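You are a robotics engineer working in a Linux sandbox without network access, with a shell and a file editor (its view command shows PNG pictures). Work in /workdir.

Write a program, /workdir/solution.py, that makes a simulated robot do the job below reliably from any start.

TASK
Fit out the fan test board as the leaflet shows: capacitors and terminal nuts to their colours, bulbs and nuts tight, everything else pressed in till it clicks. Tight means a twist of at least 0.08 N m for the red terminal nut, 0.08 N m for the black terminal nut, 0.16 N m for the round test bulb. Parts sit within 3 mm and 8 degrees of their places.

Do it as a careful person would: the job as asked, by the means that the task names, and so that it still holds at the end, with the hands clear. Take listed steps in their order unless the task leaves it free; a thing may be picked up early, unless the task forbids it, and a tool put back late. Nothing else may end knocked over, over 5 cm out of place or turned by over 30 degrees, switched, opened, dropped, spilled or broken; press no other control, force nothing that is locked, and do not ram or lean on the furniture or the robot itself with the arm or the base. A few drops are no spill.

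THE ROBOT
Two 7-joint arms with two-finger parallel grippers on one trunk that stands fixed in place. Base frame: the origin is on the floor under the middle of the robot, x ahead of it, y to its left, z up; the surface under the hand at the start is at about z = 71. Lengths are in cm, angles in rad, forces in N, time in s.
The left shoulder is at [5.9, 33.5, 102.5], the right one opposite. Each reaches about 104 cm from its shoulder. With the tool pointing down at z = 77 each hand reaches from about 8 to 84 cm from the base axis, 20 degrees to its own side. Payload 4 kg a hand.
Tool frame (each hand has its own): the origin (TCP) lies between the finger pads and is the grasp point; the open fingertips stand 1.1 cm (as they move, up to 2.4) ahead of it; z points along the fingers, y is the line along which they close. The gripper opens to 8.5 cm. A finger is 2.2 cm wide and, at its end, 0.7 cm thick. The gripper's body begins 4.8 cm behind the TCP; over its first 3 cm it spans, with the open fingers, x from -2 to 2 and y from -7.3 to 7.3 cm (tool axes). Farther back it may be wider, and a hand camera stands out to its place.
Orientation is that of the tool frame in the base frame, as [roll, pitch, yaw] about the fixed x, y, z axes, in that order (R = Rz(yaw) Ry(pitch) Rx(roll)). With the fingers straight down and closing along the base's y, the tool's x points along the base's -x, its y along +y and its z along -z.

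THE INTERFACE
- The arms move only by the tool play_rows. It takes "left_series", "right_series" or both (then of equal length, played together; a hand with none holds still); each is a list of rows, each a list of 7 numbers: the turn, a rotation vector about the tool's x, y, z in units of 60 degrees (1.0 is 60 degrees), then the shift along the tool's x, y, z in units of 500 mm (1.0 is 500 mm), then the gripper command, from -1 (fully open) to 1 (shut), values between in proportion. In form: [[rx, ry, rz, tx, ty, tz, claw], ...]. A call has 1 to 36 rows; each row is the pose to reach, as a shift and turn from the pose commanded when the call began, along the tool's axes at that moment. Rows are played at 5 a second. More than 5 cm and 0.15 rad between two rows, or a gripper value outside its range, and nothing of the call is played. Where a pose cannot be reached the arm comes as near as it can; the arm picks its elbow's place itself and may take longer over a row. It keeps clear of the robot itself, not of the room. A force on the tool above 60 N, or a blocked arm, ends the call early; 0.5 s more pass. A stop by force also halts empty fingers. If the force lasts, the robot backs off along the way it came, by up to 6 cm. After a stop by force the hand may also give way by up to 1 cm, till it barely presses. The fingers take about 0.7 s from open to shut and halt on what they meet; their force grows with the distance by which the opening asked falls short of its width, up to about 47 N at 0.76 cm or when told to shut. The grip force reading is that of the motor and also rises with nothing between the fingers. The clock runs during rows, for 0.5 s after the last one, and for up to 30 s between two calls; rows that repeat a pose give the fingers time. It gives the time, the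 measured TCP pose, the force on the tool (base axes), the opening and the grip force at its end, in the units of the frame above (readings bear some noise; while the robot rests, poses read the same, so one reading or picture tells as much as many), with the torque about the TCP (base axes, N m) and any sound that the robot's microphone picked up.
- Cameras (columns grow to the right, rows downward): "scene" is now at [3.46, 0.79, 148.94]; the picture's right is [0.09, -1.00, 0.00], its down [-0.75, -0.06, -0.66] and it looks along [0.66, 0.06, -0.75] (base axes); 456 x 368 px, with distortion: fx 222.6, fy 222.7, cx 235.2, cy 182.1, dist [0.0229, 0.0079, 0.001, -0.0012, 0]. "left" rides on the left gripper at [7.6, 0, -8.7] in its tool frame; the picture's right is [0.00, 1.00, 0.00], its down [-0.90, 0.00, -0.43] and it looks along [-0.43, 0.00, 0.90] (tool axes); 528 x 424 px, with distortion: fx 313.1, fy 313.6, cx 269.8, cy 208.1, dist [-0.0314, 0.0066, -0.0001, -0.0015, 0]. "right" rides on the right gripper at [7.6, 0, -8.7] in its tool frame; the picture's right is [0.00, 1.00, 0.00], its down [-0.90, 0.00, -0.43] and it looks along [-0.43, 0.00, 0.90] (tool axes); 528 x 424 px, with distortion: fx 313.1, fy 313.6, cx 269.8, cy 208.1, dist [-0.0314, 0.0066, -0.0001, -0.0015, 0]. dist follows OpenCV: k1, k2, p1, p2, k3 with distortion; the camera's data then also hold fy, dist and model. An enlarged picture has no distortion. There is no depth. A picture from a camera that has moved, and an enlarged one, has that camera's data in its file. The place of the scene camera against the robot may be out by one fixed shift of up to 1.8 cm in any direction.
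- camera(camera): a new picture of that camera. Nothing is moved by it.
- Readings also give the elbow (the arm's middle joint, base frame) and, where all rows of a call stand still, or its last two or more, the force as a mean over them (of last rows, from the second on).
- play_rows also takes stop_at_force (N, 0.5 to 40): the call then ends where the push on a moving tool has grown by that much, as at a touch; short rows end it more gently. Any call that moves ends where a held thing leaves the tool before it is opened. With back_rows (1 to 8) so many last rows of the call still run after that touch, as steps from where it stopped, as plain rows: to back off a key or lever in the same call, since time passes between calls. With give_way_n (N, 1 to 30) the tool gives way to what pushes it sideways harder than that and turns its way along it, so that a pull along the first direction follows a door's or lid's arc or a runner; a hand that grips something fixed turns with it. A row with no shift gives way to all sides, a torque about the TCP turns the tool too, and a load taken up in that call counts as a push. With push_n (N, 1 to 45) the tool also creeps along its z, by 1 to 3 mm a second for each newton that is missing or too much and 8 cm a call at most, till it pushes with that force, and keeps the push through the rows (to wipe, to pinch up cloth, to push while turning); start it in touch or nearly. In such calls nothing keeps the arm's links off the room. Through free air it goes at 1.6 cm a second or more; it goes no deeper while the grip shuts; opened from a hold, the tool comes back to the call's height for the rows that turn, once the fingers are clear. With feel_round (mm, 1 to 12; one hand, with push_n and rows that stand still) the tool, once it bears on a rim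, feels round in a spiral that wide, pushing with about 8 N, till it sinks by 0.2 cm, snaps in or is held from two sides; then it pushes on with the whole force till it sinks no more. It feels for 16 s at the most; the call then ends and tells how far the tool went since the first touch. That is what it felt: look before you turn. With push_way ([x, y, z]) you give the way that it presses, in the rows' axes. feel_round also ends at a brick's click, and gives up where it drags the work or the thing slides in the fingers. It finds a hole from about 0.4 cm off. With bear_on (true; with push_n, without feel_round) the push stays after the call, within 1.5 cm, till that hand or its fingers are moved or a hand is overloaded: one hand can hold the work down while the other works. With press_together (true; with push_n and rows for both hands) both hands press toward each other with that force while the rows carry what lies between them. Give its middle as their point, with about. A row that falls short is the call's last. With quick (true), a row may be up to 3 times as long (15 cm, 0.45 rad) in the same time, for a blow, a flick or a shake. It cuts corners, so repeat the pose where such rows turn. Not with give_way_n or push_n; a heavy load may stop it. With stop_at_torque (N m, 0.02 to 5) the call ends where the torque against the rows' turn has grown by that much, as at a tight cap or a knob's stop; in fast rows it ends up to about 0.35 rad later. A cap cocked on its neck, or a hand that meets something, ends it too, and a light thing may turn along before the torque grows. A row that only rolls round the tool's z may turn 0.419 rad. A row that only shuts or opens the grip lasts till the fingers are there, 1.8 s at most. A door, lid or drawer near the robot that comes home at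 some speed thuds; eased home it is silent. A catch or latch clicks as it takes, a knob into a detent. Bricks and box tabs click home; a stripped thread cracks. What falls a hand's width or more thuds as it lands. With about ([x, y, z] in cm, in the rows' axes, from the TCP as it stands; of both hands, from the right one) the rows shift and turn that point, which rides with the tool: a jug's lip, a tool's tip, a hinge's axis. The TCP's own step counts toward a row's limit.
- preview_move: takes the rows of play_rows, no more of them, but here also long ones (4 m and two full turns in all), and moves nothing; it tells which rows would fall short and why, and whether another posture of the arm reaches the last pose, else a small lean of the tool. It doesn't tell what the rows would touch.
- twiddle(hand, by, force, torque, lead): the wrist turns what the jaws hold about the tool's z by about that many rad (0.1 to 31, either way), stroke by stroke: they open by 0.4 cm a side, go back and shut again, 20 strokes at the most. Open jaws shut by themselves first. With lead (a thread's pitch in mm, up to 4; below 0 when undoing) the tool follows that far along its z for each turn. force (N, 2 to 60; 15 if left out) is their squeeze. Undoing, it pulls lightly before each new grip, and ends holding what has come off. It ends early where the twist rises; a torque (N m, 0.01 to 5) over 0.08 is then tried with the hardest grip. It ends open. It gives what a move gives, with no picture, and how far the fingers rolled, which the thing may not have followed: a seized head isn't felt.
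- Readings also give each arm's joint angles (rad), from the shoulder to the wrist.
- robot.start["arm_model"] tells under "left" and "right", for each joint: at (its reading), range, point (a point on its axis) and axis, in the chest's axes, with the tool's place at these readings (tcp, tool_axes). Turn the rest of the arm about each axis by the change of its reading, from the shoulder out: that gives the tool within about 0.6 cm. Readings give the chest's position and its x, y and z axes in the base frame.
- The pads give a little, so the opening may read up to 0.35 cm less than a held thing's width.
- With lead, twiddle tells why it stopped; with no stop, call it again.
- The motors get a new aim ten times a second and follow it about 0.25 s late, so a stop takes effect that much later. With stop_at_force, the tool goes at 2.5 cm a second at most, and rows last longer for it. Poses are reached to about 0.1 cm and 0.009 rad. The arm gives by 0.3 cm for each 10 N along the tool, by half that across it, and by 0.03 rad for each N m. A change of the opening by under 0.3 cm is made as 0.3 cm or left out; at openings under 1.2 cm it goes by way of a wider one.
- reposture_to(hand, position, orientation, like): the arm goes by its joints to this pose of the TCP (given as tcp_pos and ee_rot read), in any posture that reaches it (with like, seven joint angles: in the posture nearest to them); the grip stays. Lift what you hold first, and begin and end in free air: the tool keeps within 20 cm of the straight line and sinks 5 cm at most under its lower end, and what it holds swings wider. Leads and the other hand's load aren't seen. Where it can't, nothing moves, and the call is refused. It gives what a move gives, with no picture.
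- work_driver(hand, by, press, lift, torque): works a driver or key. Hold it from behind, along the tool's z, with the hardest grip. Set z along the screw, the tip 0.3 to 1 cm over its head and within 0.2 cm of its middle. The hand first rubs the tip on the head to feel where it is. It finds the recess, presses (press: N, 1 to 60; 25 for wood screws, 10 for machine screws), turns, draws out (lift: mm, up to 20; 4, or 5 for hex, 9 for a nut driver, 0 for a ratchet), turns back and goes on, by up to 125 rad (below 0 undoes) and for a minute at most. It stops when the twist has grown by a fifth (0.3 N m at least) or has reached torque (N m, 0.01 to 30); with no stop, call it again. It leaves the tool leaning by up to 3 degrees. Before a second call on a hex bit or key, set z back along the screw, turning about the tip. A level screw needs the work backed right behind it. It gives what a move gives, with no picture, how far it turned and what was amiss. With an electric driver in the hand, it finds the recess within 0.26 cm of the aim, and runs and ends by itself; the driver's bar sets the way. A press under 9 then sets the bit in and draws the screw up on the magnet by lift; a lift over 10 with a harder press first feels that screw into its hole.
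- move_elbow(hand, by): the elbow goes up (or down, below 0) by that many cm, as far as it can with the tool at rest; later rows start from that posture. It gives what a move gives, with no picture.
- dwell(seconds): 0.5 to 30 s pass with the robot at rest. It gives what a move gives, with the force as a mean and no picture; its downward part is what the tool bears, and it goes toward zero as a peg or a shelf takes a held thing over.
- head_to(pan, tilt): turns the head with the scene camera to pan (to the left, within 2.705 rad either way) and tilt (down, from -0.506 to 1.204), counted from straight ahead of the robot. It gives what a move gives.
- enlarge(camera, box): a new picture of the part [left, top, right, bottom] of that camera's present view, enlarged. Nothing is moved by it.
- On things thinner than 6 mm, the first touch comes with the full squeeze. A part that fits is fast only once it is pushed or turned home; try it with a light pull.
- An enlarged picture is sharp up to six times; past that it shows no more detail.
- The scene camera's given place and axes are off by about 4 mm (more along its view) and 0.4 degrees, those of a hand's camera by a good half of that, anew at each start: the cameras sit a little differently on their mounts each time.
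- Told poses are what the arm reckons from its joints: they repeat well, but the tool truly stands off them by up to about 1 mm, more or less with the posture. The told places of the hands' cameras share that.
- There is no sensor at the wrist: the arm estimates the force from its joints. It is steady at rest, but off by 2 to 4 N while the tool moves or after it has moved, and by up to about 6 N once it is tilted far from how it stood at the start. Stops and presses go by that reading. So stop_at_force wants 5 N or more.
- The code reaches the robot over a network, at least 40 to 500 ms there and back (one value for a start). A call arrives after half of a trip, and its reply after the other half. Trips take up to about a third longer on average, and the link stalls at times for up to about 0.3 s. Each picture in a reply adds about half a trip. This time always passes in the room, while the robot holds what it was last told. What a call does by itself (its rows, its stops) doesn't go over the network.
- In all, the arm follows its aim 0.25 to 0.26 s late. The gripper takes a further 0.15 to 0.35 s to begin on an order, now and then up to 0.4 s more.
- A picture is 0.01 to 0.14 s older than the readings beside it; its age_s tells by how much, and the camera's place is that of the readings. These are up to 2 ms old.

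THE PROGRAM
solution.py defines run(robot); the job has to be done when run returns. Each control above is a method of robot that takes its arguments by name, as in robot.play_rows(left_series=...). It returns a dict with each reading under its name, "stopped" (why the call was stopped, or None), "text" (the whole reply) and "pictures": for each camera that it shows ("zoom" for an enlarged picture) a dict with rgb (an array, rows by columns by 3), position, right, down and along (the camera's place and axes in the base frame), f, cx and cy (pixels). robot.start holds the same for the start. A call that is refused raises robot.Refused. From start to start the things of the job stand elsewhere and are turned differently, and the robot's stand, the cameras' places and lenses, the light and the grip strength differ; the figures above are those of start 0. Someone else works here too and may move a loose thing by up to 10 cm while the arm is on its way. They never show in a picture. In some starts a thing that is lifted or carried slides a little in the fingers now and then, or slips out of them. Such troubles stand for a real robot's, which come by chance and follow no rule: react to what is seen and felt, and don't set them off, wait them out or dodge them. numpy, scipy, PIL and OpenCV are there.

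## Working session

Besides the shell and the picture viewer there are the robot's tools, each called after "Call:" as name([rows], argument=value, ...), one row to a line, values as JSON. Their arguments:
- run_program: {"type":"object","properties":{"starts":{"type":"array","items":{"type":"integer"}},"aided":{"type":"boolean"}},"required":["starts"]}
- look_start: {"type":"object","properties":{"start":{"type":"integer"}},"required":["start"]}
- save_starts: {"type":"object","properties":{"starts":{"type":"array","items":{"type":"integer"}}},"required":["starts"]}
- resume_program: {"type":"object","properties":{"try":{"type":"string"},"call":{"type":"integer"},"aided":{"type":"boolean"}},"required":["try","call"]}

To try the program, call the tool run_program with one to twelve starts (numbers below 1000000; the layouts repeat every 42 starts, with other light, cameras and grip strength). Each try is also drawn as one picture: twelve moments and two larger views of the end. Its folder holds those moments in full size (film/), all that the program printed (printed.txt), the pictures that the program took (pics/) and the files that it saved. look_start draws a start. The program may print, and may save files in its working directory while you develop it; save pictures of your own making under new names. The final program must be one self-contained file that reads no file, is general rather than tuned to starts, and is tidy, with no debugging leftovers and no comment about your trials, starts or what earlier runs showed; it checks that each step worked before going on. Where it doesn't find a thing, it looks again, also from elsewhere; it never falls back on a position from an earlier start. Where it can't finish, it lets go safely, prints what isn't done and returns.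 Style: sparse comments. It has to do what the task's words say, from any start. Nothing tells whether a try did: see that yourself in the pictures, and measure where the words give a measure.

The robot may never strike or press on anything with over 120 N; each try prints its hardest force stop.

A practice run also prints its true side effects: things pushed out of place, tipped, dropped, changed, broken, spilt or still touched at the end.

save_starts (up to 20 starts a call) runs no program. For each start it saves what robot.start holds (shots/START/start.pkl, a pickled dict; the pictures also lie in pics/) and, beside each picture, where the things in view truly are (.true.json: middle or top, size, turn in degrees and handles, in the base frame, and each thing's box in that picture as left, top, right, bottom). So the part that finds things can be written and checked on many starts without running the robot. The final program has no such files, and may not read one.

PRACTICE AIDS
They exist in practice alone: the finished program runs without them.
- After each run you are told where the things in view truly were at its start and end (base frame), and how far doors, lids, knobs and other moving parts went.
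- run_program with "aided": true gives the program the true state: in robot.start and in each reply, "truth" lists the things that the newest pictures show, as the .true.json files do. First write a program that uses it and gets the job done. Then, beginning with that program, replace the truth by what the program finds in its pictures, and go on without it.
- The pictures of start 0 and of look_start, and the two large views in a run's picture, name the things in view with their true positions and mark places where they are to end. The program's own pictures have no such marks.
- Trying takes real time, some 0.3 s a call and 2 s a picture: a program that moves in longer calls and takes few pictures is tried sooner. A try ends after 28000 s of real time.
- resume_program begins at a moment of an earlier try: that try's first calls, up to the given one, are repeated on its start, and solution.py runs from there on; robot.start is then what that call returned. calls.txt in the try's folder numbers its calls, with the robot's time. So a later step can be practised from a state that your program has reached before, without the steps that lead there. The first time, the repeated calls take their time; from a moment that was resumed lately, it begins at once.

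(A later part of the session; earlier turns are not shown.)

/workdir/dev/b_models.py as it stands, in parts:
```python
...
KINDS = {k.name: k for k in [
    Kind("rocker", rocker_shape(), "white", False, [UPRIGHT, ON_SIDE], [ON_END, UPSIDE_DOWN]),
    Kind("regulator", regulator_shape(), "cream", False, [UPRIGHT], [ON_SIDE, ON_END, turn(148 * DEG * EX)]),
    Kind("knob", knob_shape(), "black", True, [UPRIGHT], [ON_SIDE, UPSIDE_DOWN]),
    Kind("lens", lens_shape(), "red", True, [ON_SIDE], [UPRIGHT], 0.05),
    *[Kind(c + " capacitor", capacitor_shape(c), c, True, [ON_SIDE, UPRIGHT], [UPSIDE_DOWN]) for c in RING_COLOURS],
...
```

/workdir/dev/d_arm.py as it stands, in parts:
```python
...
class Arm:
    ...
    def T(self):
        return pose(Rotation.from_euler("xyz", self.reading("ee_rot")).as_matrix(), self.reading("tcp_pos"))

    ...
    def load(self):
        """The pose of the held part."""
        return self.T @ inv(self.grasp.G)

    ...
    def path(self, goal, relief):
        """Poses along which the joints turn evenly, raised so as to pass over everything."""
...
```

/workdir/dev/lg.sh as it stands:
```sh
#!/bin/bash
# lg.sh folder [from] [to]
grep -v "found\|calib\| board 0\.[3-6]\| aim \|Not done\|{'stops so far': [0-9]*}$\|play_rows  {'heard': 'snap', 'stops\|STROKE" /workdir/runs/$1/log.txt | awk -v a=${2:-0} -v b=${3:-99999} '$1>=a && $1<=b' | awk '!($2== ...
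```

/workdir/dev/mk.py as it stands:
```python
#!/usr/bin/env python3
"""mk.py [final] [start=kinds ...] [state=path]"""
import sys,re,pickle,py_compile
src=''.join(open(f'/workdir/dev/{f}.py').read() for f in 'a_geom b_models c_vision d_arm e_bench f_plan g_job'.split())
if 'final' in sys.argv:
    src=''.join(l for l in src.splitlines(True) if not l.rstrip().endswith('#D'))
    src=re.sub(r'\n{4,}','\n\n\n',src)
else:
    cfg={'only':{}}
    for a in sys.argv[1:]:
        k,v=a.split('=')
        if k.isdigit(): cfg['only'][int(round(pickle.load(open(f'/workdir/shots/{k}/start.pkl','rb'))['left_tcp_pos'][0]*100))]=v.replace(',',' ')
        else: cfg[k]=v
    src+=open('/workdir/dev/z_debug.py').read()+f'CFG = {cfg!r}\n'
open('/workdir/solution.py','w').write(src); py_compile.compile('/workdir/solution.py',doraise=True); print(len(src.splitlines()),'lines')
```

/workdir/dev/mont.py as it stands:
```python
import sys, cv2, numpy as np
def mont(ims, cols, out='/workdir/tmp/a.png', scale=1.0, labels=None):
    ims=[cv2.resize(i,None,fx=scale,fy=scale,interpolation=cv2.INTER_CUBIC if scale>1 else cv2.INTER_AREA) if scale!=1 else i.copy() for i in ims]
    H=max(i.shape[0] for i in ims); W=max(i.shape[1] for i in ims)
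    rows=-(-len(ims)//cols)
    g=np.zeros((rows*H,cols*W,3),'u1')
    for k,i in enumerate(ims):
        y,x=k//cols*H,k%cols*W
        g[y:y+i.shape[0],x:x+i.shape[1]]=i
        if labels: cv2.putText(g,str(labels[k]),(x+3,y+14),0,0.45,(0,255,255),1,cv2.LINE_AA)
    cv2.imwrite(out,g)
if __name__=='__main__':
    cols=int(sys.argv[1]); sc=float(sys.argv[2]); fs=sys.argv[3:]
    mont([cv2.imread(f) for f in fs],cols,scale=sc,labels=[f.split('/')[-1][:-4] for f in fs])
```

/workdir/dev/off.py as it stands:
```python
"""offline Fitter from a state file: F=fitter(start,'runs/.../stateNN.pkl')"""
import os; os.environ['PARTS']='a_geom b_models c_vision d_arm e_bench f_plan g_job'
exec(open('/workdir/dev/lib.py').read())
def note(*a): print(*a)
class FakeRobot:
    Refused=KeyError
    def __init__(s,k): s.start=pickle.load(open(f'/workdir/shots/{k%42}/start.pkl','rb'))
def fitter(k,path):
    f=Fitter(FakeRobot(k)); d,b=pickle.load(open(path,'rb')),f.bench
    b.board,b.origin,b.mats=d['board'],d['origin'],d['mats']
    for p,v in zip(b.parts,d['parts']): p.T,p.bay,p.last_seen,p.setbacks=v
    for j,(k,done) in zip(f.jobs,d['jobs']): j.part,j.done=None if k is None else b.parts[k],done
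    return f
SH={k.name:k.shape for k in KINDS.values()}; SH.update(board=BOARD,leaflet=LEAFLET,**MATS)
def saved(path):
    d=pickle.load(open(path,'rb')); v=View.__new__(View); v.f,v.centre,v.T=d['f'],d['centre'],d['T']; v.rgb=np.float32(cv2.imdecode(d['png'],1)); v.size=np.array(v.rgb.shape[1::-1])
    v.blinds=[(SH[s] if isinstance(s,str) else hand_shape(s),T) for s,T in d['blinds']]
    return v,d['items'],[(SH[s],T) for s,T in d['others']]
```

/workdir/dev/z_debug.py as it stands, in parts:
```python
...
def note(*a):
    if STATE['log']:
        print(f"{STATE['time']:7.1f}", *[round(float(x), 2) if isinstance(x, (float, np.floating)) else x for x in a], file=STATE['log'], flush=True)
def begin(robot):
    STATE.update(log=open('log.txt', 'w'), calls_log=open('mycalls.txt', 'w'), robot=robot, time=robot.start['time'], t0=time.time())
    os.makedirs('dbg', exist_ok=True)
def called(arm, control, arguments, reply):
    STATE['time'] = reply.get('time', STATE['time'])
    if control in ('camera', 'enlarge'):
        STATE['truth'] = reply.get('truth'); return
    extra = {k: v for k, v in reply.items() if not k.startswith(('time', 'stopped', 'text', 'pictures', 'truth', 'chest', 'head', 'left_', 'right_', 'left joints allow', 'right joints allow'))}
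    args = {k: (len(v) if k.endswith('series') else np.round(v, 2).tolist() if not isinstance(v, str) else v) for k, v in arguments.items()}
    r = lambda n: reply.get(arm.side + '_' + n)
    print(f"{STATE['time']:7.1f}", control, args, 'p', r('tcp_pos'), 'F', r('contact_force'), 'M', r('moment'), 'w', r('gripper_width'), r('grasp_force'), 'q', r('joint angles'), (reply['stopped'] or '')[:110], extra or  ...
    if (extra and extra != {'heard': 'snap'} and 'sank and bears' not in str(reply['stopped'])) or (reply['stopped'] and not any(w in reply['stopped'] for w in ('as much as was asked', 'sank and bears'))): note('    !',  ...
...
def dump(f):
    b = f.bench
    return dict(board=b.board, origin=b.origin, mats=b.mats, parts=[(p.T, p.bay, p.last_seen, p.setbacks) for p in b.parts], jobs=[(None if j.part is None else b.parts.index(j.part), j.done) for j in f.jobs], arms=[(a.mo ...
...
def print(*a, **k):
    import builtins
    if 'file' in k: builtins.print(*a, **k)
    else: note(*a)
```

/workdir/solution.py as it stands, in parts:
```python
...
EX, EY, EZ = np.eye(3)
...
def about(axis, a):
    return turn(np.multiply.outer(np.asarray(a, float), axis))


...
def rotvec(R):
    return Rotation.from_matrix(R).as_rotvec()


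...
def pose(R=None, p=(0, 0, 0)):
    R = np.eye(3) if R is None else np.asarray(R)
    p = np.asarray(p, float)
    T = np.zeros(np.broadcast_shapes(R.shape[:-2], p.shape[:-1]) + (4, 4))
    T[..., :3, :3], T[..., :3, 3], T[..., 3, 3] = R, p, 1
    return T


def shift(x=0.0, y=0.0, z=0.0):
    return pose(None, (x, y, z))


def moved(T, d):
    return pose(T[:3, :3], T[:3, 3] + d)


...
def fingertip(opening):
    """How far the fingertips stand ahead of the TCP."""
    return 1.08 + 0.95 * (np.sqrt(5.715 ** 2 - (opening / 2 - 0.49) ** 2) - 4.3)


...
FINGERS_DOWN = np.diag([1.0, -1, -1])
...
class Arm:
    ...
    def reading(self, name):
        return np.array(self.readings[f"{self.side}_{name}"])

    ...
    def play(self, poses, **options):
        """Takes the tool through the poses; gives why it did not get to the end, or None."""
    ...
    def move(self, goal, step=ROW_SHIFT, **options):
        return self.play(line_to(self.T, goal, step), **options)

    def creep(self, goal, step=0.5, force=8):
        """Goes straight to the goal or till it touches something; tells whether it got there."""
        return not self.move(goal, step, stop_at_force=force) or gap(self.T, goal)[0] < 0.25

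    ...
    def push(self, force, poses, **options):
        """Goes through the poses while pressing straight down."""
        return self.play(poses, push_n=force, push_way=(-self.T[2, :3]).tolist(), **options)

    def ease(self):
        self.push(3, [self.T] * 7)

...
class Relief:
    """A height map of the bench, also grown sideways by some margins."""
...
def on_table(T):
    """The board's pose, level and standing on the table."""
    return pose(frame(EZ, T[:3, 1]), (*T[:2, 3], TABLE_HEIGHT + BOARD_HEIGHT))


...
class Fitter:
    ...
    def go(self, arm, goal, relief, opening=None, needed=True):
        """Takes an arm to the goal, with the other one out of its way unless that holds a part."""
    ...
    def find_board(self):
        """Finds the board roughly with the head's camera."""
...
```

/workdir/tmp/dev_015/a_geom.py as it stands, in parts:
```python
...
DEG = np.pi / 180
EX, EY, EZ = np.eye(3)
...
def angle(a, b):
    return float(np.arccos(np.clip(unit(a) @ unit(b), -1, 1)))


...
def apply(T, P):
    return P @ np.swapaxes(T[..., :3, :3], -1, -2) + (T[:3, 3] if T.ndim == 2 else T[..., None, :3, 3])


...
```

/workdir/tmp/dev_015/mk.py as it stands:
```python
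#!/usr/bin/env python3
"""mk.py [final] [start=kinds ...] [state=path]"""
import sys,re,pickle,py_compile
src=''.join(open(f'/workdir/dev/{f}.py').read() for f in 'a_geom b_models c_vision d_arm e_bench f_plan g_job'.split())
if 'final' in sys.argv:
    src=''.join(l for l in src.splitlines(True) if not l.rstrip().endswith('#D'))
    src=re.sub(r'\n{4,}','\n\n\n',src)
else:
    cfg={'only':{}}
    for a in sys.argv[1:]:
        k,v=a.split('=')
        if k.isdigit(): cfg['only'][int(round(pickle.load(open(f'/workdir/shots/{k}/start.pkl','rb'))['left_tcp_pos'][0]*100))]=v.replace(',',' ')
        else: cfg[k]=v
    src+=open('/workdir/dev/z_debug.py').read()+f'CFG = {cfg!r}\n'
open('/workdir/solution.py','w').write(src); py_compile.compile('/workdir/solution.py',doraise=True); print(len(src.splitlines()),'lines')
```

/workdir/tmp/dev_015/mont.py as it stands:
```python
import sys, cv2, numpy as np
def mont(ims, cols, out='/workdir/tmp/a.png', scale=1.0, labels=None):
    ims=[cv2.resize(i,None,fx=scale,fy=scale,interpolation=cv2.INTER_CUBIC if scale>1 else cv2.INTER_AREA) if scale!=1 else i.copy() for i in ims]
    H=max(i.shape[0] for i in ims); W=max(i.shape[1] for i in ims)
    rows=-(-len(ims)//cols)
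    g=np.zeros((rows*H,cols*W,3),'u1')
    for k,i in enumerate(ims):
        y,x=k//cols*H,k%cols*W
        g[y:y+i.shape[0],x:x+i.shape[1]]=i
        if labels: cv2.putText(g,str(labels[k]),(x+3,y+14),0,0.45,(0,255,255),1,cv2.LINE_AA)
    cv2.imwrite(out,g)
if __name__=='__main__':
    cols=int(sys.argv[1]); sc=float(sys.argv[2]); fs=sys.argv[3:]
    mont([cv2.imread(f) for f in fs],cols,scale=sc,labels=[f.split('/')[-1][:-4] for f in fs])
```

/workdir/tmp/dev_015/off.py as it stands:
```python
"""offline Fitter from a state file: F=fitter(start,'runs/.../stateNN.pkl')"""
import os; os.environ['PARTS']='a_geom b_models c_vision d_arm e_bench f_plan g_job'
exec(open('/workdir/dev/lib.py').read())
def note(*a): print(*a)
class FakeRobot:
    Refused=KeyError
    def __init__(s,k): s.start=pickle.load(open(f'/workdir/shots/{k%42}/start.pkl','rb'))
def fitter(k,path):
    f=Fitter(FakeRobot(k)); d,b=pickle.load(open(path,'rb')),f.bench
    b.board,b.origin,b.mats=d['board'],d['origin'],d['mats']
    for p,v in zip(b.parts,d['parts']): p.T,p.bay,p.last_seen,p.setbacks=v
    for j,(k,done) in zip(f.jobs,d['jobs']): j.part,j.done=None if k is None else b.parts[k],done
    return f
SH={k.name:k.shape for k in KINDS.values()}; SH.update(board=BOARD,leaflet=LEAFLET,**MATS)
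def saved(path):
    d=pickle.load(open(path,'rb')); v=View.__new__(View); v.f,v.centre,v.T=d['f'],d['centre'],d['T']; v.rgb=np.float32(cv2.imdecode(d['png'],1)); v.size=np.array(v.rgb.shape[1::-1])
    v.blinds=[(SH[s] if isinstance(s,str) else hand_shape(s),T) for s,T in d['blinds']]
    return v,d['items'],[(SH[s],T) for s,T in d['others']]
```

```bash
cd /workdir/runs/018_start17/dbg; python3 /workdir/dev/mont.py 3 0.85 0198.8_024_hand.jpg 0202.1_026_hand.jpg 0261.0_035_hand.jpg 0265.9_036_hand.jpg 0297.3_042_board.jpg 0328.0_044_stands.jpg 0499.7_046_stands.jpg 0526.0_052_hand.jpg 0529.0_053_hand.jpg
```

```text
(no output)
```

View /workdir/tmp/a.png

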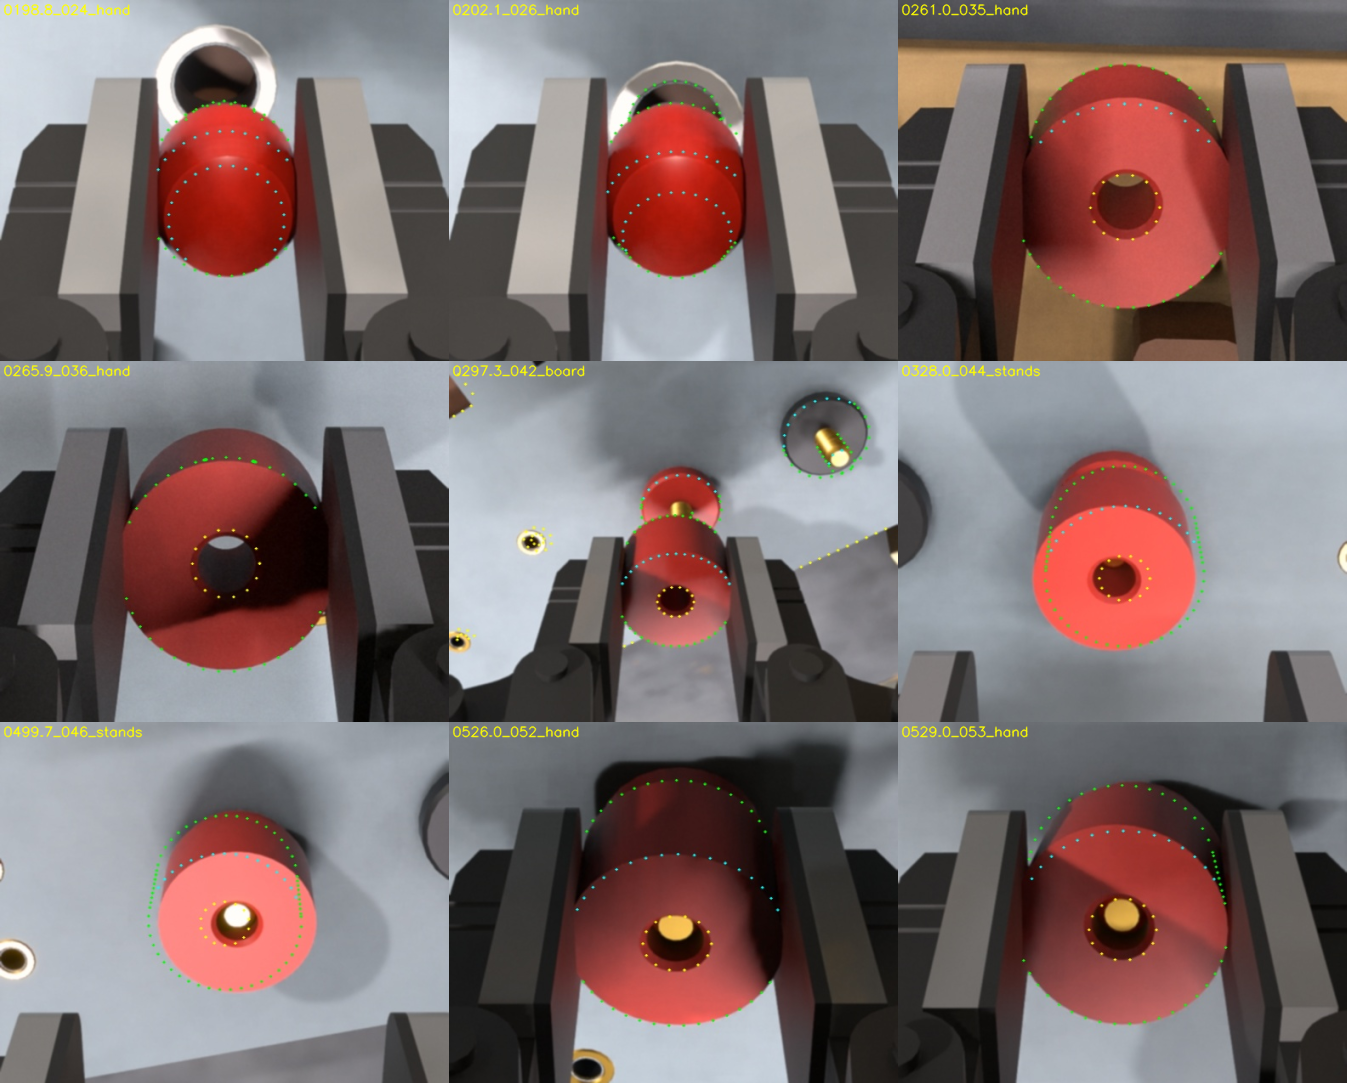

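```bash
cd /workdir/runs/018_start0/dbg; python3 /workdir/dev/mont.py 4 0.62 0343.8_050_pick.jpg 0351.9_051_hand.jpg 0369.4_053_taker.jpg 0386.2_054_hand.jpg 0395.7_057_hand.jpg 0455.4_067_stands.jpg 0469.8_069_stands.jpg 0177.5_024_hand.jpg ../../018_start14/dbg/0293.2*stands.jpg ../../018_start14/dbg/0160.0*hand.jpg ../../018_start3/dbg/0130.5*hand.jpg ../../018_start3/dbg/0212.1*stands.jpg
```

```text
(no output)
```

View /workdir/tmp/a.png

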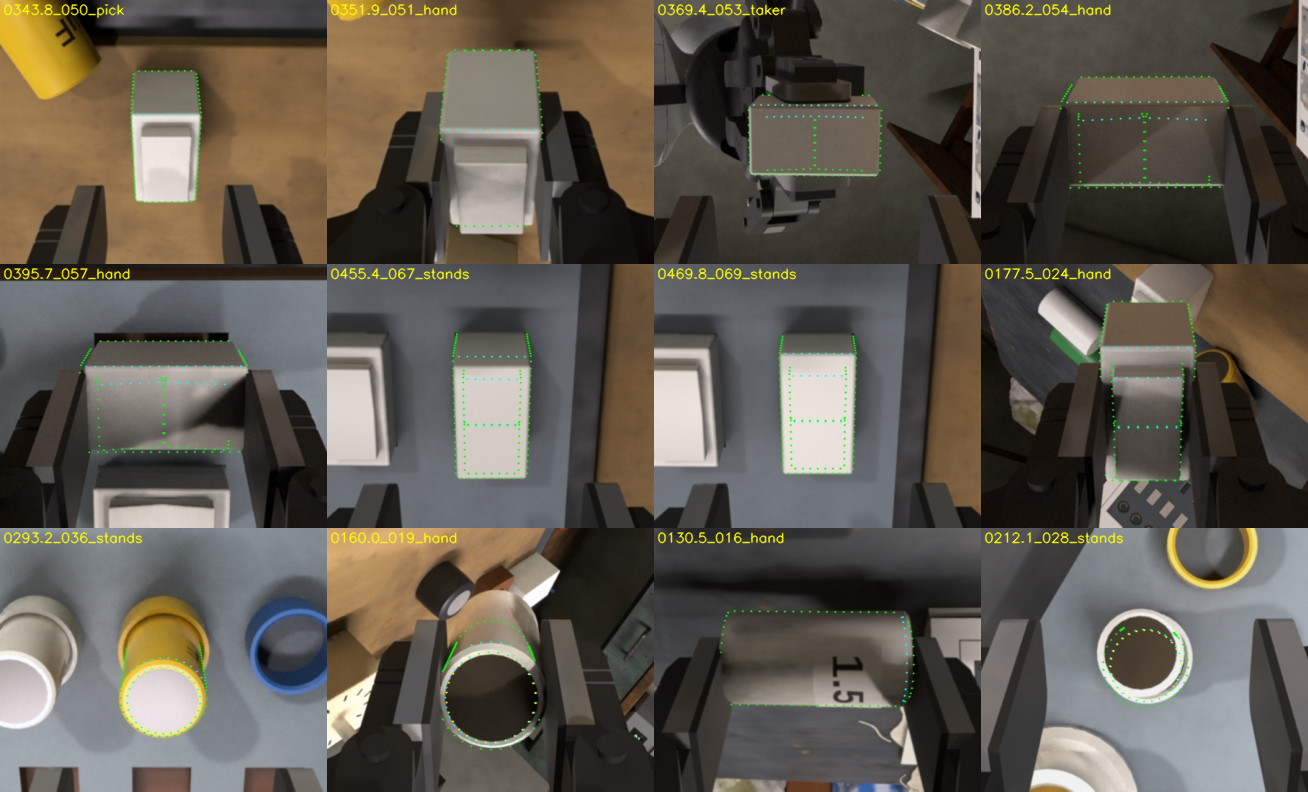

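```bash
cd /workdir; python3 - <<'EOF'
import json,glob
d=json.load(open(glob.glob('shots/0/pics/*scene*.true.json')[0]))
print(json.dumps(d)[:900])
EOF
cat > tmp/raw.py <<'EOF'
import sys,pickle,cv2,numpy as np,os
cols=int(sys.argv[1]); sc=float(sys.argv[2]); ims=[]
for f in sys.argv[3:]:
    d=pickle.load(open(f,'rb')); im=cv2.imdecode(d['png'],1)[...,::-1].copy(); im=cv2.resize(im,None,fx=sc,fy=sc,interpolation=cv2.INTER_CUBIC)
    cv2.putText(im,os.path.basename(f)[:6],(4,14),0,.5,(0,255,255),1); ims.append(im)
while len(ims)%cols: ims.append(ims[0]*0)
cv2.imwrite('/workdir/tmp/a.png',np.vstack([np.hstack(ims[k:k+cols]) for k in range(0,len(ims),cols)]))
EOF
cd runs/018_start0/dbg; python3 /workdir/tmp/raw.py 3 0.85 0343.8*.pkl 0351.9*.pkl 0139.2*.pkl 0147.2*.pkl 0163.8*.pkl 0260.7*stands.pkl 0207.1*.pkl 0228.7*.pkl 0281.9*.pkl
```

```text
{"time_s": 0.0, "things": [{"name": "fan test board", "centre": [60.5, -1.0, 74.7], "size": [32.0, 22.0, 7.5], "yaw": -90.0, "tilt": 0, "foot_top_z": [71.0, 78.5], "box": [206, 173, 292, 227]}, {"name": "white rocker module", "centre": [56.9, -20.5, 72.9], "size": [2.2, 4.0, 3.1], "yaw": 101.0, "tilt": 90, "foot_top_z": [71.8, 74.0], "box": [292, 204, 303, 216]}, {"name": "white rocker module", "centre": [56.2, -28.4, 73.3], "size": [2.2, 4.0, 3.1], "yaw": -90.0, "tilt": 0, "foot_top_z": [71.8, 74.9], "box": [313, 206, 322, 218]}, {"name": "white rocker module", "centre": [54.4, -33.0, 72.9], "size": [2.2, 4.0, 3.1], "yaw": 37.0, "tilt": 90, "foot_top_z": [71.8, 74.0], "box": [324, 212, 338, 223]}, {"name": "white rocker module", "centre": [69.1, -45.0, 72.6], "size": [2.2, 4.0, 3.1], "yaw": -49.0, "tilt": 90, "foot_top_z": [71.0, 74.1], "box": [346, 186, 358, 196]}, {"name": "cream regu
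```

View /workdir/tmp/a.png

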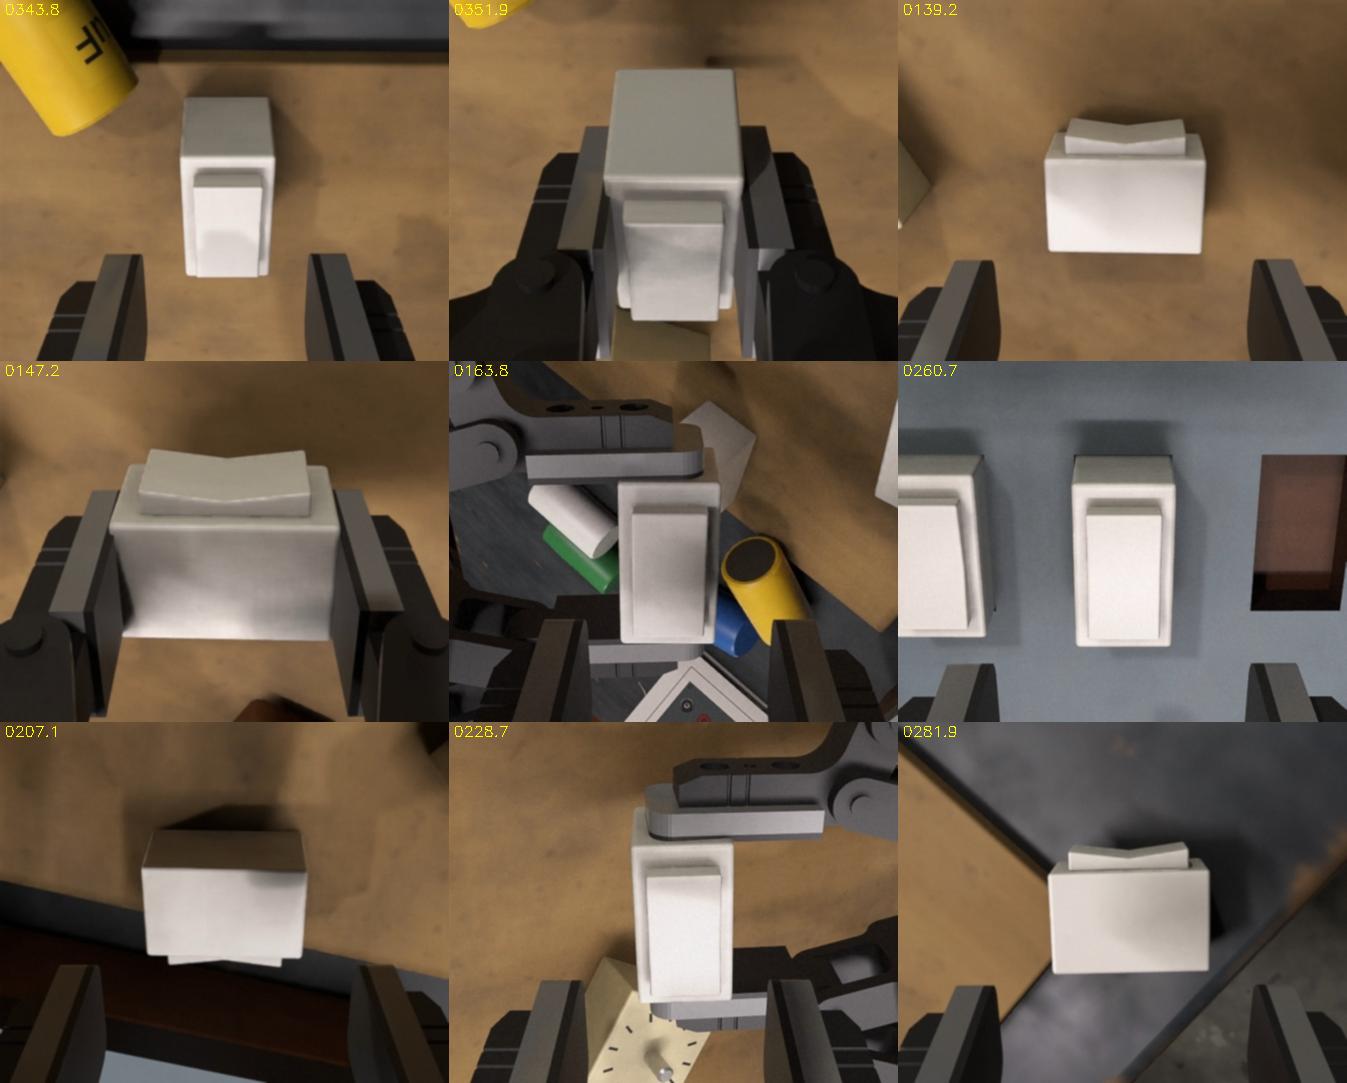

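```bash
cd /workdir; sed -n 95,277p dev/a_geom.py
```

```text
def spaced(length, step, least=1):
    n = max(least, int(round(length / step + 0.013)))
    return (np.arange(n) + 0.5) / n


# ---------------------------------------------------------------- shapes

class Shape:
    """A rigid thing made of convex pieces, with the edges and the coloured skin that a camera sees of it."""

    def __init__(self, step=0.22):
        self.step = step
        self.hulls, self.corners, self.edge_rows, self.limb_rows, self.skin_rows = [], [], [], [], []
        self.globe = None

    def _hull(self, V):
        planes = ConvexHull(V).equations
        self.hulls.append(planes[np.unique(planes.round(4), axis=0, return_index=True)[1]])
        self.corners.append(np.asarray(V))

    def _edges(self, P, T, n1, n2, colour, radius=0.0, flat=False):
        rows = np.zeros((len(P), 15))
        for k, v in enumerate((P, T, n1, n2)):
            rows[:, 3 * k:3 * k + 3] = v
        rows[:, 12:] = radius, flat, COLOURS.index(colour)
        self.edge_rows.append(rows)

    def _skin(self, P, n, colour, weight=1):
        rows = np.zeros((len(P), 8))
        rows[:, :3], rows[:, 3:6], rows[:, 6:] = P, n, (COLOURS.index(colour), weight)
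        self.skin_rows.append(rows)

    def line(self, a, b, n1, n2, colour, radius=0.0, flat=False):
        a, b = np.asarray(a, float), np.asarray(b, float)
        t = spaced(np.linalg.norm(b - a), self.step)[:, None]
        self._edges(a + (b - a) * t, unit(b - a), n1, n2, colour, radius, flat)

    def block(self, size, centre, colour, radius=0.0, R=np.eye(3), edges=True):
        half, centre = np.array(size) / 2, np.asarray(centre, float)
        signs = np.array(list(itertools.product((-1, 1), repeat=3)))
        bevels = np.eye(3) if radius else [0]
        self._hull(centre + np.concatenate([signs * (half - radius + radius * b) for b in bevels]) @ R.T)
        if not edges:
            return self
        core = R * (half - radius)
        for i, j, k in ((0, 1, 2), (1, 2, 0), (2, 0, 1)):
            for a, b in itertools.product((-1, 1), repeat=2):
                mid = centre + a * core[:, j] + b * core[:, k]
                self.line(mid - core[:, i], mid + core[:, i], a * R[:, j], b * R[:, k], colour, radius)
            u, v = (2 * spaced(size[m], 2.2 * self.step) - 1 for m in (j, k))
            patch = np.array([s * core[:, j] + t * core[:, k] for s in u for t in v])
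            for a in (-1, 1):
                self._skin(centre + a * half[i] * R[:, i] + patch, a * R[:, i], colour)
        return self

    def _round(self, r, step):
        phi = 2 * np.pi * spaced(2 * np.pi * r, step, 8)
        return np.stack([np.cos(phi), np.sin(phi), 0 * phi], 1)

    def lathe(self, profile, colour, at=(0, 0), hull=True, bare=()):
        """A solid of revolution; the profile lists (radius, height) from the bottom up."""
        at = np.array([*at, 0.0])
        pts = np.array([(0, profile[0][1]), *profile, (0, profile[-1][1])], float)
        d = np.diff(pts, axis=0)
        normals = unit(np.stack([d[:, 1], -d[:, 0]], 1))
        if hull:
            self._hull(np.concatenate([at + self._round(1, 0.39) * r + z * EZ for r, z in profile]))
        for k, (nr, nz) in enumerate(normals):
            length = np.linalg.norm(d[k])
            if k and pts[k, 0] > 0.1 and normals[k - 1] @ normals[k] < 0.9:
                e = self._round(pts[k, 0], self.step)
                self._edges(at + e * pts[k, 0] + pts[k, 1] * EZ, np.cross(EZ, e),
                            e * normals[k - 1, 0] + EZ * normals[k - 1, 1], e * nr + EZ * nz, colour)
            if length < 0.05:
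                continue
            if nr > 0.05:
                for r, z in pts[k] + d[k] * spaced(length, self.step)[:, None]:
                    self.limb_rows += [[*at[:2], r, z, nr, nz, side, COLOURS.index(colour)] for side in (-1, 1)]
            if k not in bare and length > 0.25:
                for r, z in pts[k] + d[k] * spaced(length, 2.2 * self.step)[:, None]:
                    e = self._round(r, 2.2 * self.step)
                    self._skin(at + e * r + z * EZ, e * nr + EZ * nz, colour)
        return self

    def ball(self, r, z, colour):
        k = np.arange(160) + 0.5
        up, phi = 1 - k / 80, k * np.pi * (3 - 5 ** 0.5)
        n = np.stack([np.sqrt(1 - up ** 2) * np.cos(phi), np.sqrt(1 - up ** 2) * np.sin(phi), up], 1)
        self._hull(n * r + z * EZ)
        self._skin(n * r + z * EZ, n, colour)
        self.globe = (r, z * EZ, COLOURS.index(colour))
        return self

    def disc(self, r, z, colour, at=(0, 0), up=1, weight=0, rim=True):
        """A round patch or the mouth of a hole on a level face; weight is how much its colour counts."""
        e, at = self._round(r, self.step), np.array([*at, z])
        if rim:
            self._edges(at + e * r, np.cross(up * EZ, e), up * EZ, up * EZ, colour, flat=True)
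        if weight:
            self._skin(at + self._round(r / 2, self.step) * r / 2, up * EZ, colour, weight)
        return self

    def window(self, size, centre, colour, corner=0.0, grain=0.0):
        """A rectangular patch or the mouth of a slot on a level face; grain spaces its skin."""
        half = np.array([*size, 0.0]) / 2
        for out in (EX, EY, -EX, -EY):
            mid, along = centre + half * out, (half - corner) * np.cross(EZ, out)
            self.line(mid - along, mid + along, EZ, EZ, colour, flat=True)
        if grain:
            patch = itertools.product(2 * spaced(size[0], grain) - 1, 2 * spaced(size[1], grain) - 1, [0])
            self._skin(centre + half * np.array(list(patch)), EZ, colour)
        return self

    def finish(self):
        def outside(P):
            return ~np.any([(P @ h[:, :3].T + h[:, 3]).max(1) < -0.01 for h in self.hulls], 0)

        def stack(rows, n):
            return np.vstack([np.zeros((0, n))] + [np.atleast_2d(r) for r in rows])

        e, s = stack(self.edge_rows, 15), stack(self.skin_rows, 8)
        self.edges = e[outside(e[:, :3] + unit(e[:, 6:9] + e[:, 9:12]) * (e[:, 12:13] + 0.05))]
        self.skin = s[outside(s[:, :3] + s[:, 3:6] * 0.05)]
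        self.limbs = stack(self.limb_rows, 8)
        self.points = np.concatenate(self.corners)
        self.low, self.high = self.points.min(0), self.points.max(0)
        self.middle = (self.low + self.high) / 2
        self.reach = np.linalg.norm(self.points - self.middle, axis=1).max()
        self.centres = np.array([V.mean(0) for V in self.corners])
        self.radii = np.array([np.linalg.norm(V - V.mean(0), axis=1).max() for V in self.corners])
        return self

    def hides(self, P, eye, margin=0.03):
        """Which points lie behind or inside the shape, seen from eye; a negative margin grows the shape."""
        hidden, ray, to = np.zeros(len(P), bool), eye - P, eye - self.centres
        near = (to ** 2).sum(1) - (unit(ray) @ to.T) ** 2 < (self.radii + abs(margin)) ** 2
        for k in np.nonzero(near.any(0))[0]:
            h, i = self.hulls[k], near[:, k]
            d, v = P[i] @ h[:, :3].T + h[:, 3] + margin, ray[i] @ h[:, :3].T
            t = -d / np.where(np.abs(v) < 1e-9, 1e-9, v)
            hidden[i] |= np.where(v < 0, t, 0).max(1).clip(0) < np.where(v >= 0, t, 1).min(1).clip(None, 1)
        return hidden

    def distance(self, P):
        return np.min([(P @ h[:, :3].T + h[:, 3]).max(-1) for h in self.hulls], 0)

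    def contour(self, eye, every=1):
        """Per eye: edge points, their outward normals across the view, their role and their colour.

        The role is 0 for unseen, 1 for a crease, 2 for a mark and 3 for the outline."""
        eye = eye[..., None, :]
        e, m = self.edges[::every], self.limbs[(np.arange(len(self.limbs)) // 2) % every == 0]
        ray = unit(eye - e[:, :3])
        s1, s2 = (ray * e[:, 6:9]).sum(-1), (ray * e[:, 9:12]).sum(-1)
        rim = (s1 > 0) != (s2 > 0)
        role = np.where(rim, 3, np.where(np.minimum(s1, s2) > 0.12, 1 + e[:, 13], 0))
        out = unit(np.where(rim, np.abs(s2), 1)[..., None] * e[:, 6:9]
                   + np.where(rim, np.abs(s1), 1)[..., None] * e[:, 9:12])
        across = np.cross(e[:, 3:6], ray)
        role = np.where((across ** 2).sum(-1) > 0.08, role, 0)
        across = unit(across) * np.where(((across * out).sum(-1) < 0) & (e[:, 13] == 0), -1, 1)[..., None]
        d = eye[..., :2] - m[:, :2]
        rho = np.linalg.norm(d, axis=-1) + 1e-9
        c = (m[:, 2] - m[:, 5] / m[:, 4] * (eye[..., 2] - m[:, 3])) / rho
        phi = np.arctan2(d[..., 1], d[..., 0]) + m[:, 6] * np.arccos(c.clip(-1, 1))
        cos, sin = np.cos(phi), np.sin(phi)
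        limb = np.stack([m[:, 0] + m[:, 2] * cos, m[:, 1] + m[:, 2] * sin, m[:, 3] + 0 * cos], -1)
        normal = np.stack([m[:, 4] * cos, m[:, 4] * sin, m[:, 5] + 0 * cos], -1)
        found = [(e[:, :3] + out * e[:, 12:13], across, role, e[:, 14]),
                 (limb, normal, np.where(np.abs(c) < 0.995, 3, 0), m[:, 7])]
        if self.globe:
            r, centre, colour = self.globe
            ray, ring = unit(eye - centre), self._round(r, self.step * every)
            side = unit(np.cross(ray, [0.013, 0.007, 1]))
            s = r / np.linalg.norm(eye - centre, axis=-1, keepdims=True)
            normal = (ring[:, :1] * side + ring[:, 1:2] * np.cross(ray, side)) * np.sqrt(1 - s * s) + ray * s
            limb = centre + r * normal
            found.append((limb, normal, np.where(normal[..., 2] > -0.75, 3, 0), np.full(len(ring), colour)))
        P, M, role, colour = zip(*found)
        return (np.concatenate(P, -2), np.concatenate(M, -2),
                np.concatenate(role, -1).astype(int), np.concatenate(colour).astype(int))
```

```bash
cd /workdir; cat > tmp/u1.py <<'EOF'
exec(open('/workdir/dev/off.py').read())
import glob,collections
n=collections.Counter()
for p in sorted(glob.glob('runs/018_start*/dbg/*_hand.pkl')):
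    d=pickle.load(open(p,'rb')); name,T=d['items'][0]; k=KINDS[name]; c=apply(T,k.shape.middle)
    if not d['truth']: n['none']+=1; continue
    th=d['truth'] if isinstance(d['truth'],list) else d['truth']['things']
    t=min(th,key=lambda t:np.linalg.norm(np.array(t['centre'])-c)); e=np.array(t['centre'])-c
    tool=d['blinds'][0][1]
    if np.linalg.norm(e)>2: n['far '+name]+=1; continue
    n[name]+=1
    if np.linalg.norm(e)>0.22: print(p[5:17],p[-19:-13],name,(e@tool[:3,:3]).round(2),t['tilt'],round(angle(T[:3,2],EZ)/DEG),t['size'])
print(n, t)
EOF
python3 tmp/u1.py
```

```text
018_start0/d 0316.2 rocker [ 0.12 -0.21 -0.15] 49 52 [2.2, 4.0, 3.1]
018_start0/d 0351.9 rocker [-0.17 -0.09 -0.57] 0 179 [2.2, 4.0, 3.1]
018_start0/d 0359.7 rocker [-0.04  0.01 -0.54] 87 94 [2.2, 4.0, 3.1]
018_start0/d 0386.2 rocker [-0.18 -0.    0.59] 87 94 [2.2, 4.0, 3.1]
018_start0/d 0393.6 rocker [-0.35  0.04  0.69] 179 0 [2.2, 4.0, 3.1]
018_start0/d 0395.7 rocker [-0.3  -0.08  0.65] 180 1 [2.2, 4.0, 3.1]
018_start0/d 0406.5 rocker [ 0.25 -0.05  0.49] 180 14 [2.2, 4.0, 3.1]
018_start0/d 0409.5 rocker [-0.13 -0.05  0.29] 166 14 [2.2, 4.0, 3.1]
018_start0/d 0411.5 rocker [-0.16 -0.07  0.4 ] 179 0 [2.2, 4.0, 3.1]
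018_start0/d 0413.9 rocker [-0.09 -0.15  0.38] 180 0 [2.2, 4.0, 3.1]
018_start0/d 0442.7 rocker [-0.12 -0.06  0.32] 179 1 [2.2, 4.0, 3.1]
018_start1/d 0127.5 link [-0.25 -0.1  -0.03] 33 31 [1.4, 3.2, 3.5]
018_start14/ 0160.0 white capacitor [ 0.73  0.09 -0.2 ] 65 71 [2.4, 2.4, 4.6]
018_start16/ 0173.2 fuse [ 0.62  0.08 -0.31] 61 59 [2.0, 4.6, 3.5]
018_start16/ 0436.9 link [-0.22  0.04  0.37] 47 44 [1.4, 3.2, 3.5]
018_start16/ 0440.5 link [-0.25 -0.04  0.4 ] 48 45 [1.4, 3.2, 3.5]
018_start16/ 0465.7 link [-0.15 -0.18  0.13] 47 45 [1.4, 3.2, 3.5]
018_start16/ 0469.5 link [-0.04 -0.1  -0.23] 2 1 [1.4, 3.2, 3.5]
018_start16/ 0472.0 link [ 0.08 -0.1  -0.22] 3 0 [1.4, 3.2, 3.5]
018_start16/ 0475.4 link [ 0.06 -0.09 -0.32] 2 0 [1.4, 3.2, 3.5]
018_start16/ 0495.4 link [ 0.09 -0.08 -0.21] 3 1 [1.4, 3.2, 3.5]
018_start17/ 0202.1 lens [ 0.24 -0.   -0.56] 1 16 [1.7, 1.7, 2.6]
018_start17/ 0209.3 lens [ 0.27 -0.08 -0.57] 15 0 [1.7, 1.7, 2.6]
018_start17/ 0211.9 lens [ 0.32 -0.08 -0.58] 16 0 [1.7, 1.7, 2.6]
018_start17/ 0222.8 lens [ 0.26 -0.02 -0.55] 15 0 [1.7, 1.7, 2.6]
018_start3/d 0130.5 white capacitor [ 0.18  0.03 -0.19] 90 92 [2.4, 2.4, 4.6]
018_start3/d 0346.6 blue capacitor [0.19 0.17 0.04] 2 0 [2.4, 2.4, 4.6]
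018_start3/d 0485.4 green capacitor [ 0.44 -0.01  0.86] 125 113 [2.4, 2.4, 4.6]
018_start3/d 0490.8 green capacitor [0.46 0.05 0.85] 105 79 [2.4, 2.4, 4.6]
018_start3/d 0520.7 green capacitor [ 0.43 -0.07  0.92] 150 180 [2.4, 2.4, 4.6]
Counter({'fuse': 29, 'rocker': 26, 'link': 24, 'far bulb': 23, 'white capacitor': 17, 'green capacitor': 17, 'lens': 15, 'far red nut': 14, 'yellow capacitor': 13, 'far link': 13, 'blue capacitor': 10, 'far black nut': 8, 'knob': 4, 'regulator': 3}) {'name': 'fan test board', 'centre': [61.3, 0.8, 75.2], 'size': [32.0, 22.0, 7.5], 'yaw': -126.0, 'tilt': 1, 'foot_top_z': [71.0, 79.4]}
```

```bash
cd /workdir; W=150 dev/lg.sh 018_start3 396 700; cd runs/018_start3/dbg; ls *.jpg | awk '$1>"0400"' | tr '\n' ' '
```

```text
 396.0 > set down right 1.8 w 2.4 ([52. , -5.9, 74.2]), 'tilt', 0) 0.5
 409.4 > pick left 3.8 w 2.4 ([53.2, -7.8, 73.9]), 'tilt', 15) 0.5
 419.3 sees 0.14 [0.3 0.01]
 419.3 SETBACK the green capacitor is not where it was
 435.7 inspect [52.65 -6.88 71. ] missing []
 435.7 > pick left 3.6 w 2.4 ([52.2, -5. , 73.9]), 'tilt', 15) 0.5
 447.0 sees 0.69 [0.05 0.03]
 454.9 > hand over right 3.1 w 2.4 0.5
 470.6 taker sees 0.05 [-0.01 0.17 -0.01]
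 485.4 in hand 0.71 1.43 [-0.43 0. -1.01] [155.4 -0.2 90.1]
 485.4 > hand over left 4.8 w 2.4 0.5
 501.6 taker sees 0.02 [0.04 0.03 0.02]
 514.1 SETBACK the left hand missed the green capacitor
 515.1 > set down right 1.0 w 2.4 ([52.8, -7.4, 75. ]), 'tilt', 45) 0.5
 541.0 inspect [52.6 -6.97 71. ] missing []
 541.0 > pick left 5.3 w 2.4 ([53.3, -8.6, 74.1]), 'tilt', 13) 0.5
 552.0 sees 0.69 [0.06 0.01]
 560.0 > hand over right 4.6 w 2.4 0.5
 577.4 taker sees 0.7 [-0.08 0.03 -0.03]
 590.4 > insert right 2.2 w 2.4 ([ 77.5, -14.4, 80.5]), 'tilt', 14) 0.5
 604.7 TOUCH green capacitor -0.44 of 1.4 [ 0.02 -0.05]
 614.7 FELT -0.84 [0.13 0. ]
 617.1 PUSHED green capacitor [-0.04 -0.04 0.09] True
 622.3 ===== 20 None cpu 56 real 723
 627.1 END cpu 56 real 728
0402.2_049_hand.jpg 0419.3_050_pick.jpg 0435.7_051_inspect.jpg 0435.7_052_inspect.jpg 0435.7_053_inspect.jpg 0435.7_054_inspect.jpg 0447.0_055_pick.jpg 0454.9_056_hand.jpg 0459.1_057_hand.jpg 0470.6_058_taker.jpg 0485.4_059_hand.jpg 0490.8_060_hand.jpg 0501.6_061_taker.jpg 0520.7_062_hand.jpg 0541.0_063_inspect.jpg 0541.0_064_inspect.jpg 0541.0_065_inspect.jpg 0541.0_066_inspect.jpg 0552.0_067_pick.jpg 0560.0_068_hand.jpg 0565.6_069_hand.jpg 0577.4_070_taker.jpg 0590.4_071_hand.jpg 0596.0_072_hand.jpg 0596.0_073_board.jpg 0598.6_074_hand.jpg 0598.6_075_board.jpg 
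```

```bash
cd /workdir/runs/018_start3/dbg; python3 /workdir/dev/mont.py 4 0.6 0402.2*.jpg 0419.3*.jpg 0447.0*.jpg 0459.1*.jpg 0470.6*.jpg 0485.4*.jpg 0490.8*.jpg 0501.6*.jpg
```

```text
(no output)
```

View /workdir/tmp/a.png

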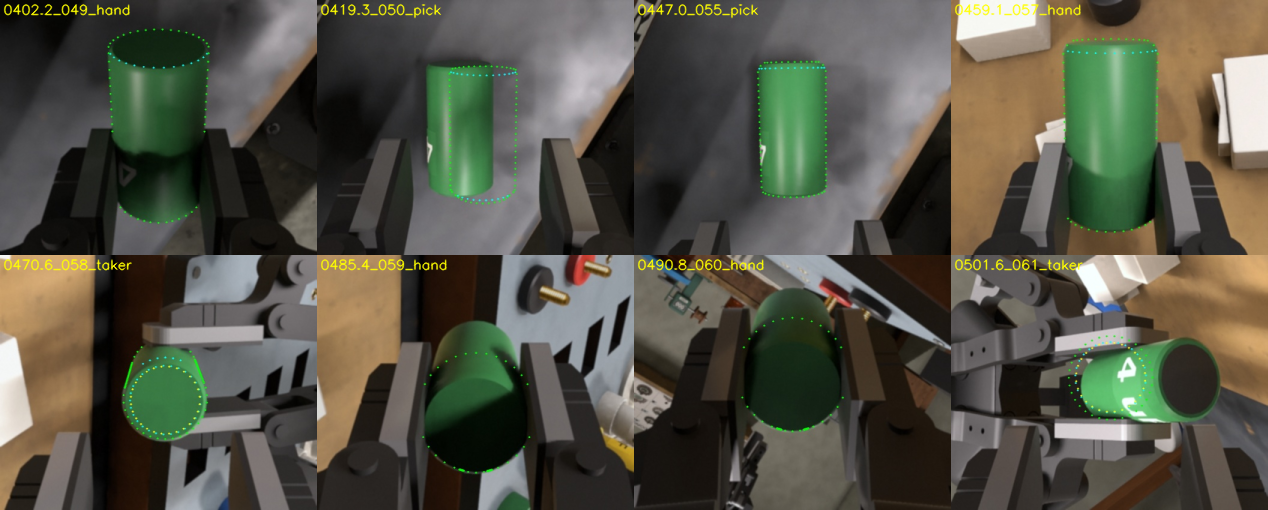

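```bash
cd /workdir; cp -r dev tmp/dev_018
awk '$1>519 && $1<530' runs/018_start17/mycalls.txt | cut -c1-170
cat > tmp/exp1.py <<'EOF'

def run(robot):
    begin(robot)
    f = Fitter(robot); f.find_board(); b = f.bench
    t = next(t for t in robot.start['truth'] if 'board' in t['name']) if isinstance(robot.start['truth'], list) else None
    b.board = b.origin = on_table(shift(*t['centre']))
    relief = Relief(b); data = []
    for arm, tilt, yaw, at in ((f.arms[0], 0, 0, (3.8, -3)), (f.arms[0], 30, 0, (3.8, 2)), (f.arms[1], 0, 90, (-3.8, -3)), (f.arms[1], 30, 40, (3.8, -8))):
        R = about(EZ, yaw * DEG) @ about(EY, -tilt * DEG) @ FINGERS_DOWN
        tip = apply(b.board, np.array([*at, 0]))
        T = pose(R, tip - R[:, 2] * fingertip(0) + EZ * 1.1 * np.sin(tilt * DEG))
        f.go(arm, moved(T, 6 * EZ), relief, 0.0, False)
        arm.creep(moved(T, 0.6 * EZ))
        def rec(tag, cmd=None):
            note(arm.side, tilt, tag, (arm.T - T0)[:3, 3], rotvec(arm.T[:3, :3] @ T0[:3, :3].T) / DEG, 'F', arm.reading('contact_force') - F0, 'M', arm.reading('moment'))
            data.append(dict(side=arm.side, tag=tag, cmd=cmd, T0=T0, T=arm.T, F=arm.reading('contact_force') - F0, M=arm.reading('moment'), q=arm.reading('joint angles')))
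        def touch():
            arm.move(moved(T, 0.6 * EZ)); arm.move(moved(T, 0.5 * EZ)); F0 = arm.reading('contact_force')
            arm.creep(moved(T, -0.6 * EZ), 0.2)
            return arm.T, F0
        def lift():
            arm.ease()
        T0, F0 = touch(); rec('touch')
        arm.push(35, [arm.T] * 8); rec('push35'); lift()
        for gw in (2, 4):
            T0, F0 = touch()
            try:
                arm.push(35, [arm.T] * 8, give_way_n=gw); rec(f'give{gw}')
                arm.push(45, [arm.T] * 8, give_way_n=gw); rec(f'give{gw}b'); lift()
            except Setback as e: note(e)
        T0, F0 = touch(); cmd = np.zeros(3)
        for d in ((0, 0, -0.7), (0, 0, -0.7), (0.3, 0, 0), (0, 0.3, 0), (-0.6, 0, 0), (0, -0.6, 0), (0.3, 0.3, 0), (0, 0, 1.4)):
            arm.play([moved(arm.T, np.array(d) * k) for k in (0.33, 0.66, 1, 1, 1)]); cmd = cmd + d; rec(str(cmd), cmd)
        arm.move(moved(T, 8 * EZ), 1.5)
    pickle.dump(data, open('exp.pkl', 'wb'))
EOF
sed -i "s/'stopped', 'text', 'pictures'/'stopped', 'stops so far', 'text', 'pictures'/" dev/z_debug.py; python3 dev/mk.py; cat tmp/exp1.py >> solution.py
```

```text
  519.1 play_rows {'right_series': 3} p [63.25, -15.24, 81.52] F [-1.3, -1.0, -0.7] M [0.22, -0.25, 0.13] w 3.48 0.0 q [0.29, 0.895, -0.028, 1.222, 0.038, 1.014, -1.377] 
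  520.2 play_rows {'right_series': 2, 'stop_at_force': 8} p [63.34, -15.23, 80.57] F [-0.7, 0.0, 1.8] M [0.05, -0.12, 0.21] w 3.48 0.0 q [0.29, 0.915, -0.026, 1.215, 0.03
  522.2 play_rows {'right_series': 6, 'stop_at_force': 8} p [63.33, -15.21, 78.9] F [0.3, -0.3, 0.7] M [0.05, 0.04, 0.06] w 3.48 0.1 q [0.293, 0.932, -0.021, 1.237, 0.035
  523.5 play_rows {'right_series': 1} p [63.3, -15.23, 78.78] F [0.1, -0.8, 1.3] M [0.04, 0.13, 0.08] w 2.48 41.9 q [0.293, 0.934, -0.023, 1.237, 0.037, 0.962, -1.377]  
  525.0 play_rows {'right_series': 4} p [63.03, -15.23, 80.13] F [1.6, 0.0, -12.6] M [0.18, 0.13, 0.05] w 2.52 41.7 q [0.3, 0.922, -0.017, 1.216, 0.037, 1.016, -1.382]  
  526.0 play_rows {'right_series': 1} p [63.2, -15.17, 80.83] F [2.6, 1.2, -13.7] M [-0.11, 0.31, 0.09] w 2.52 41.5 q [0.302, 0.915, -0.016, 1.204, 0.037, 1.031, -1.381] 
  529.0 play_rows {'right_series': 8} p [63.36, -15.13, 82.98] F [1.1, 0.1, -11.8] M [-0.1, 0.39, 0.08] w 2.56 41.2 q [0.225, 0.89, -0.152, 1.192, 0.131, 1.065, -0.909]  
2283 lines
```

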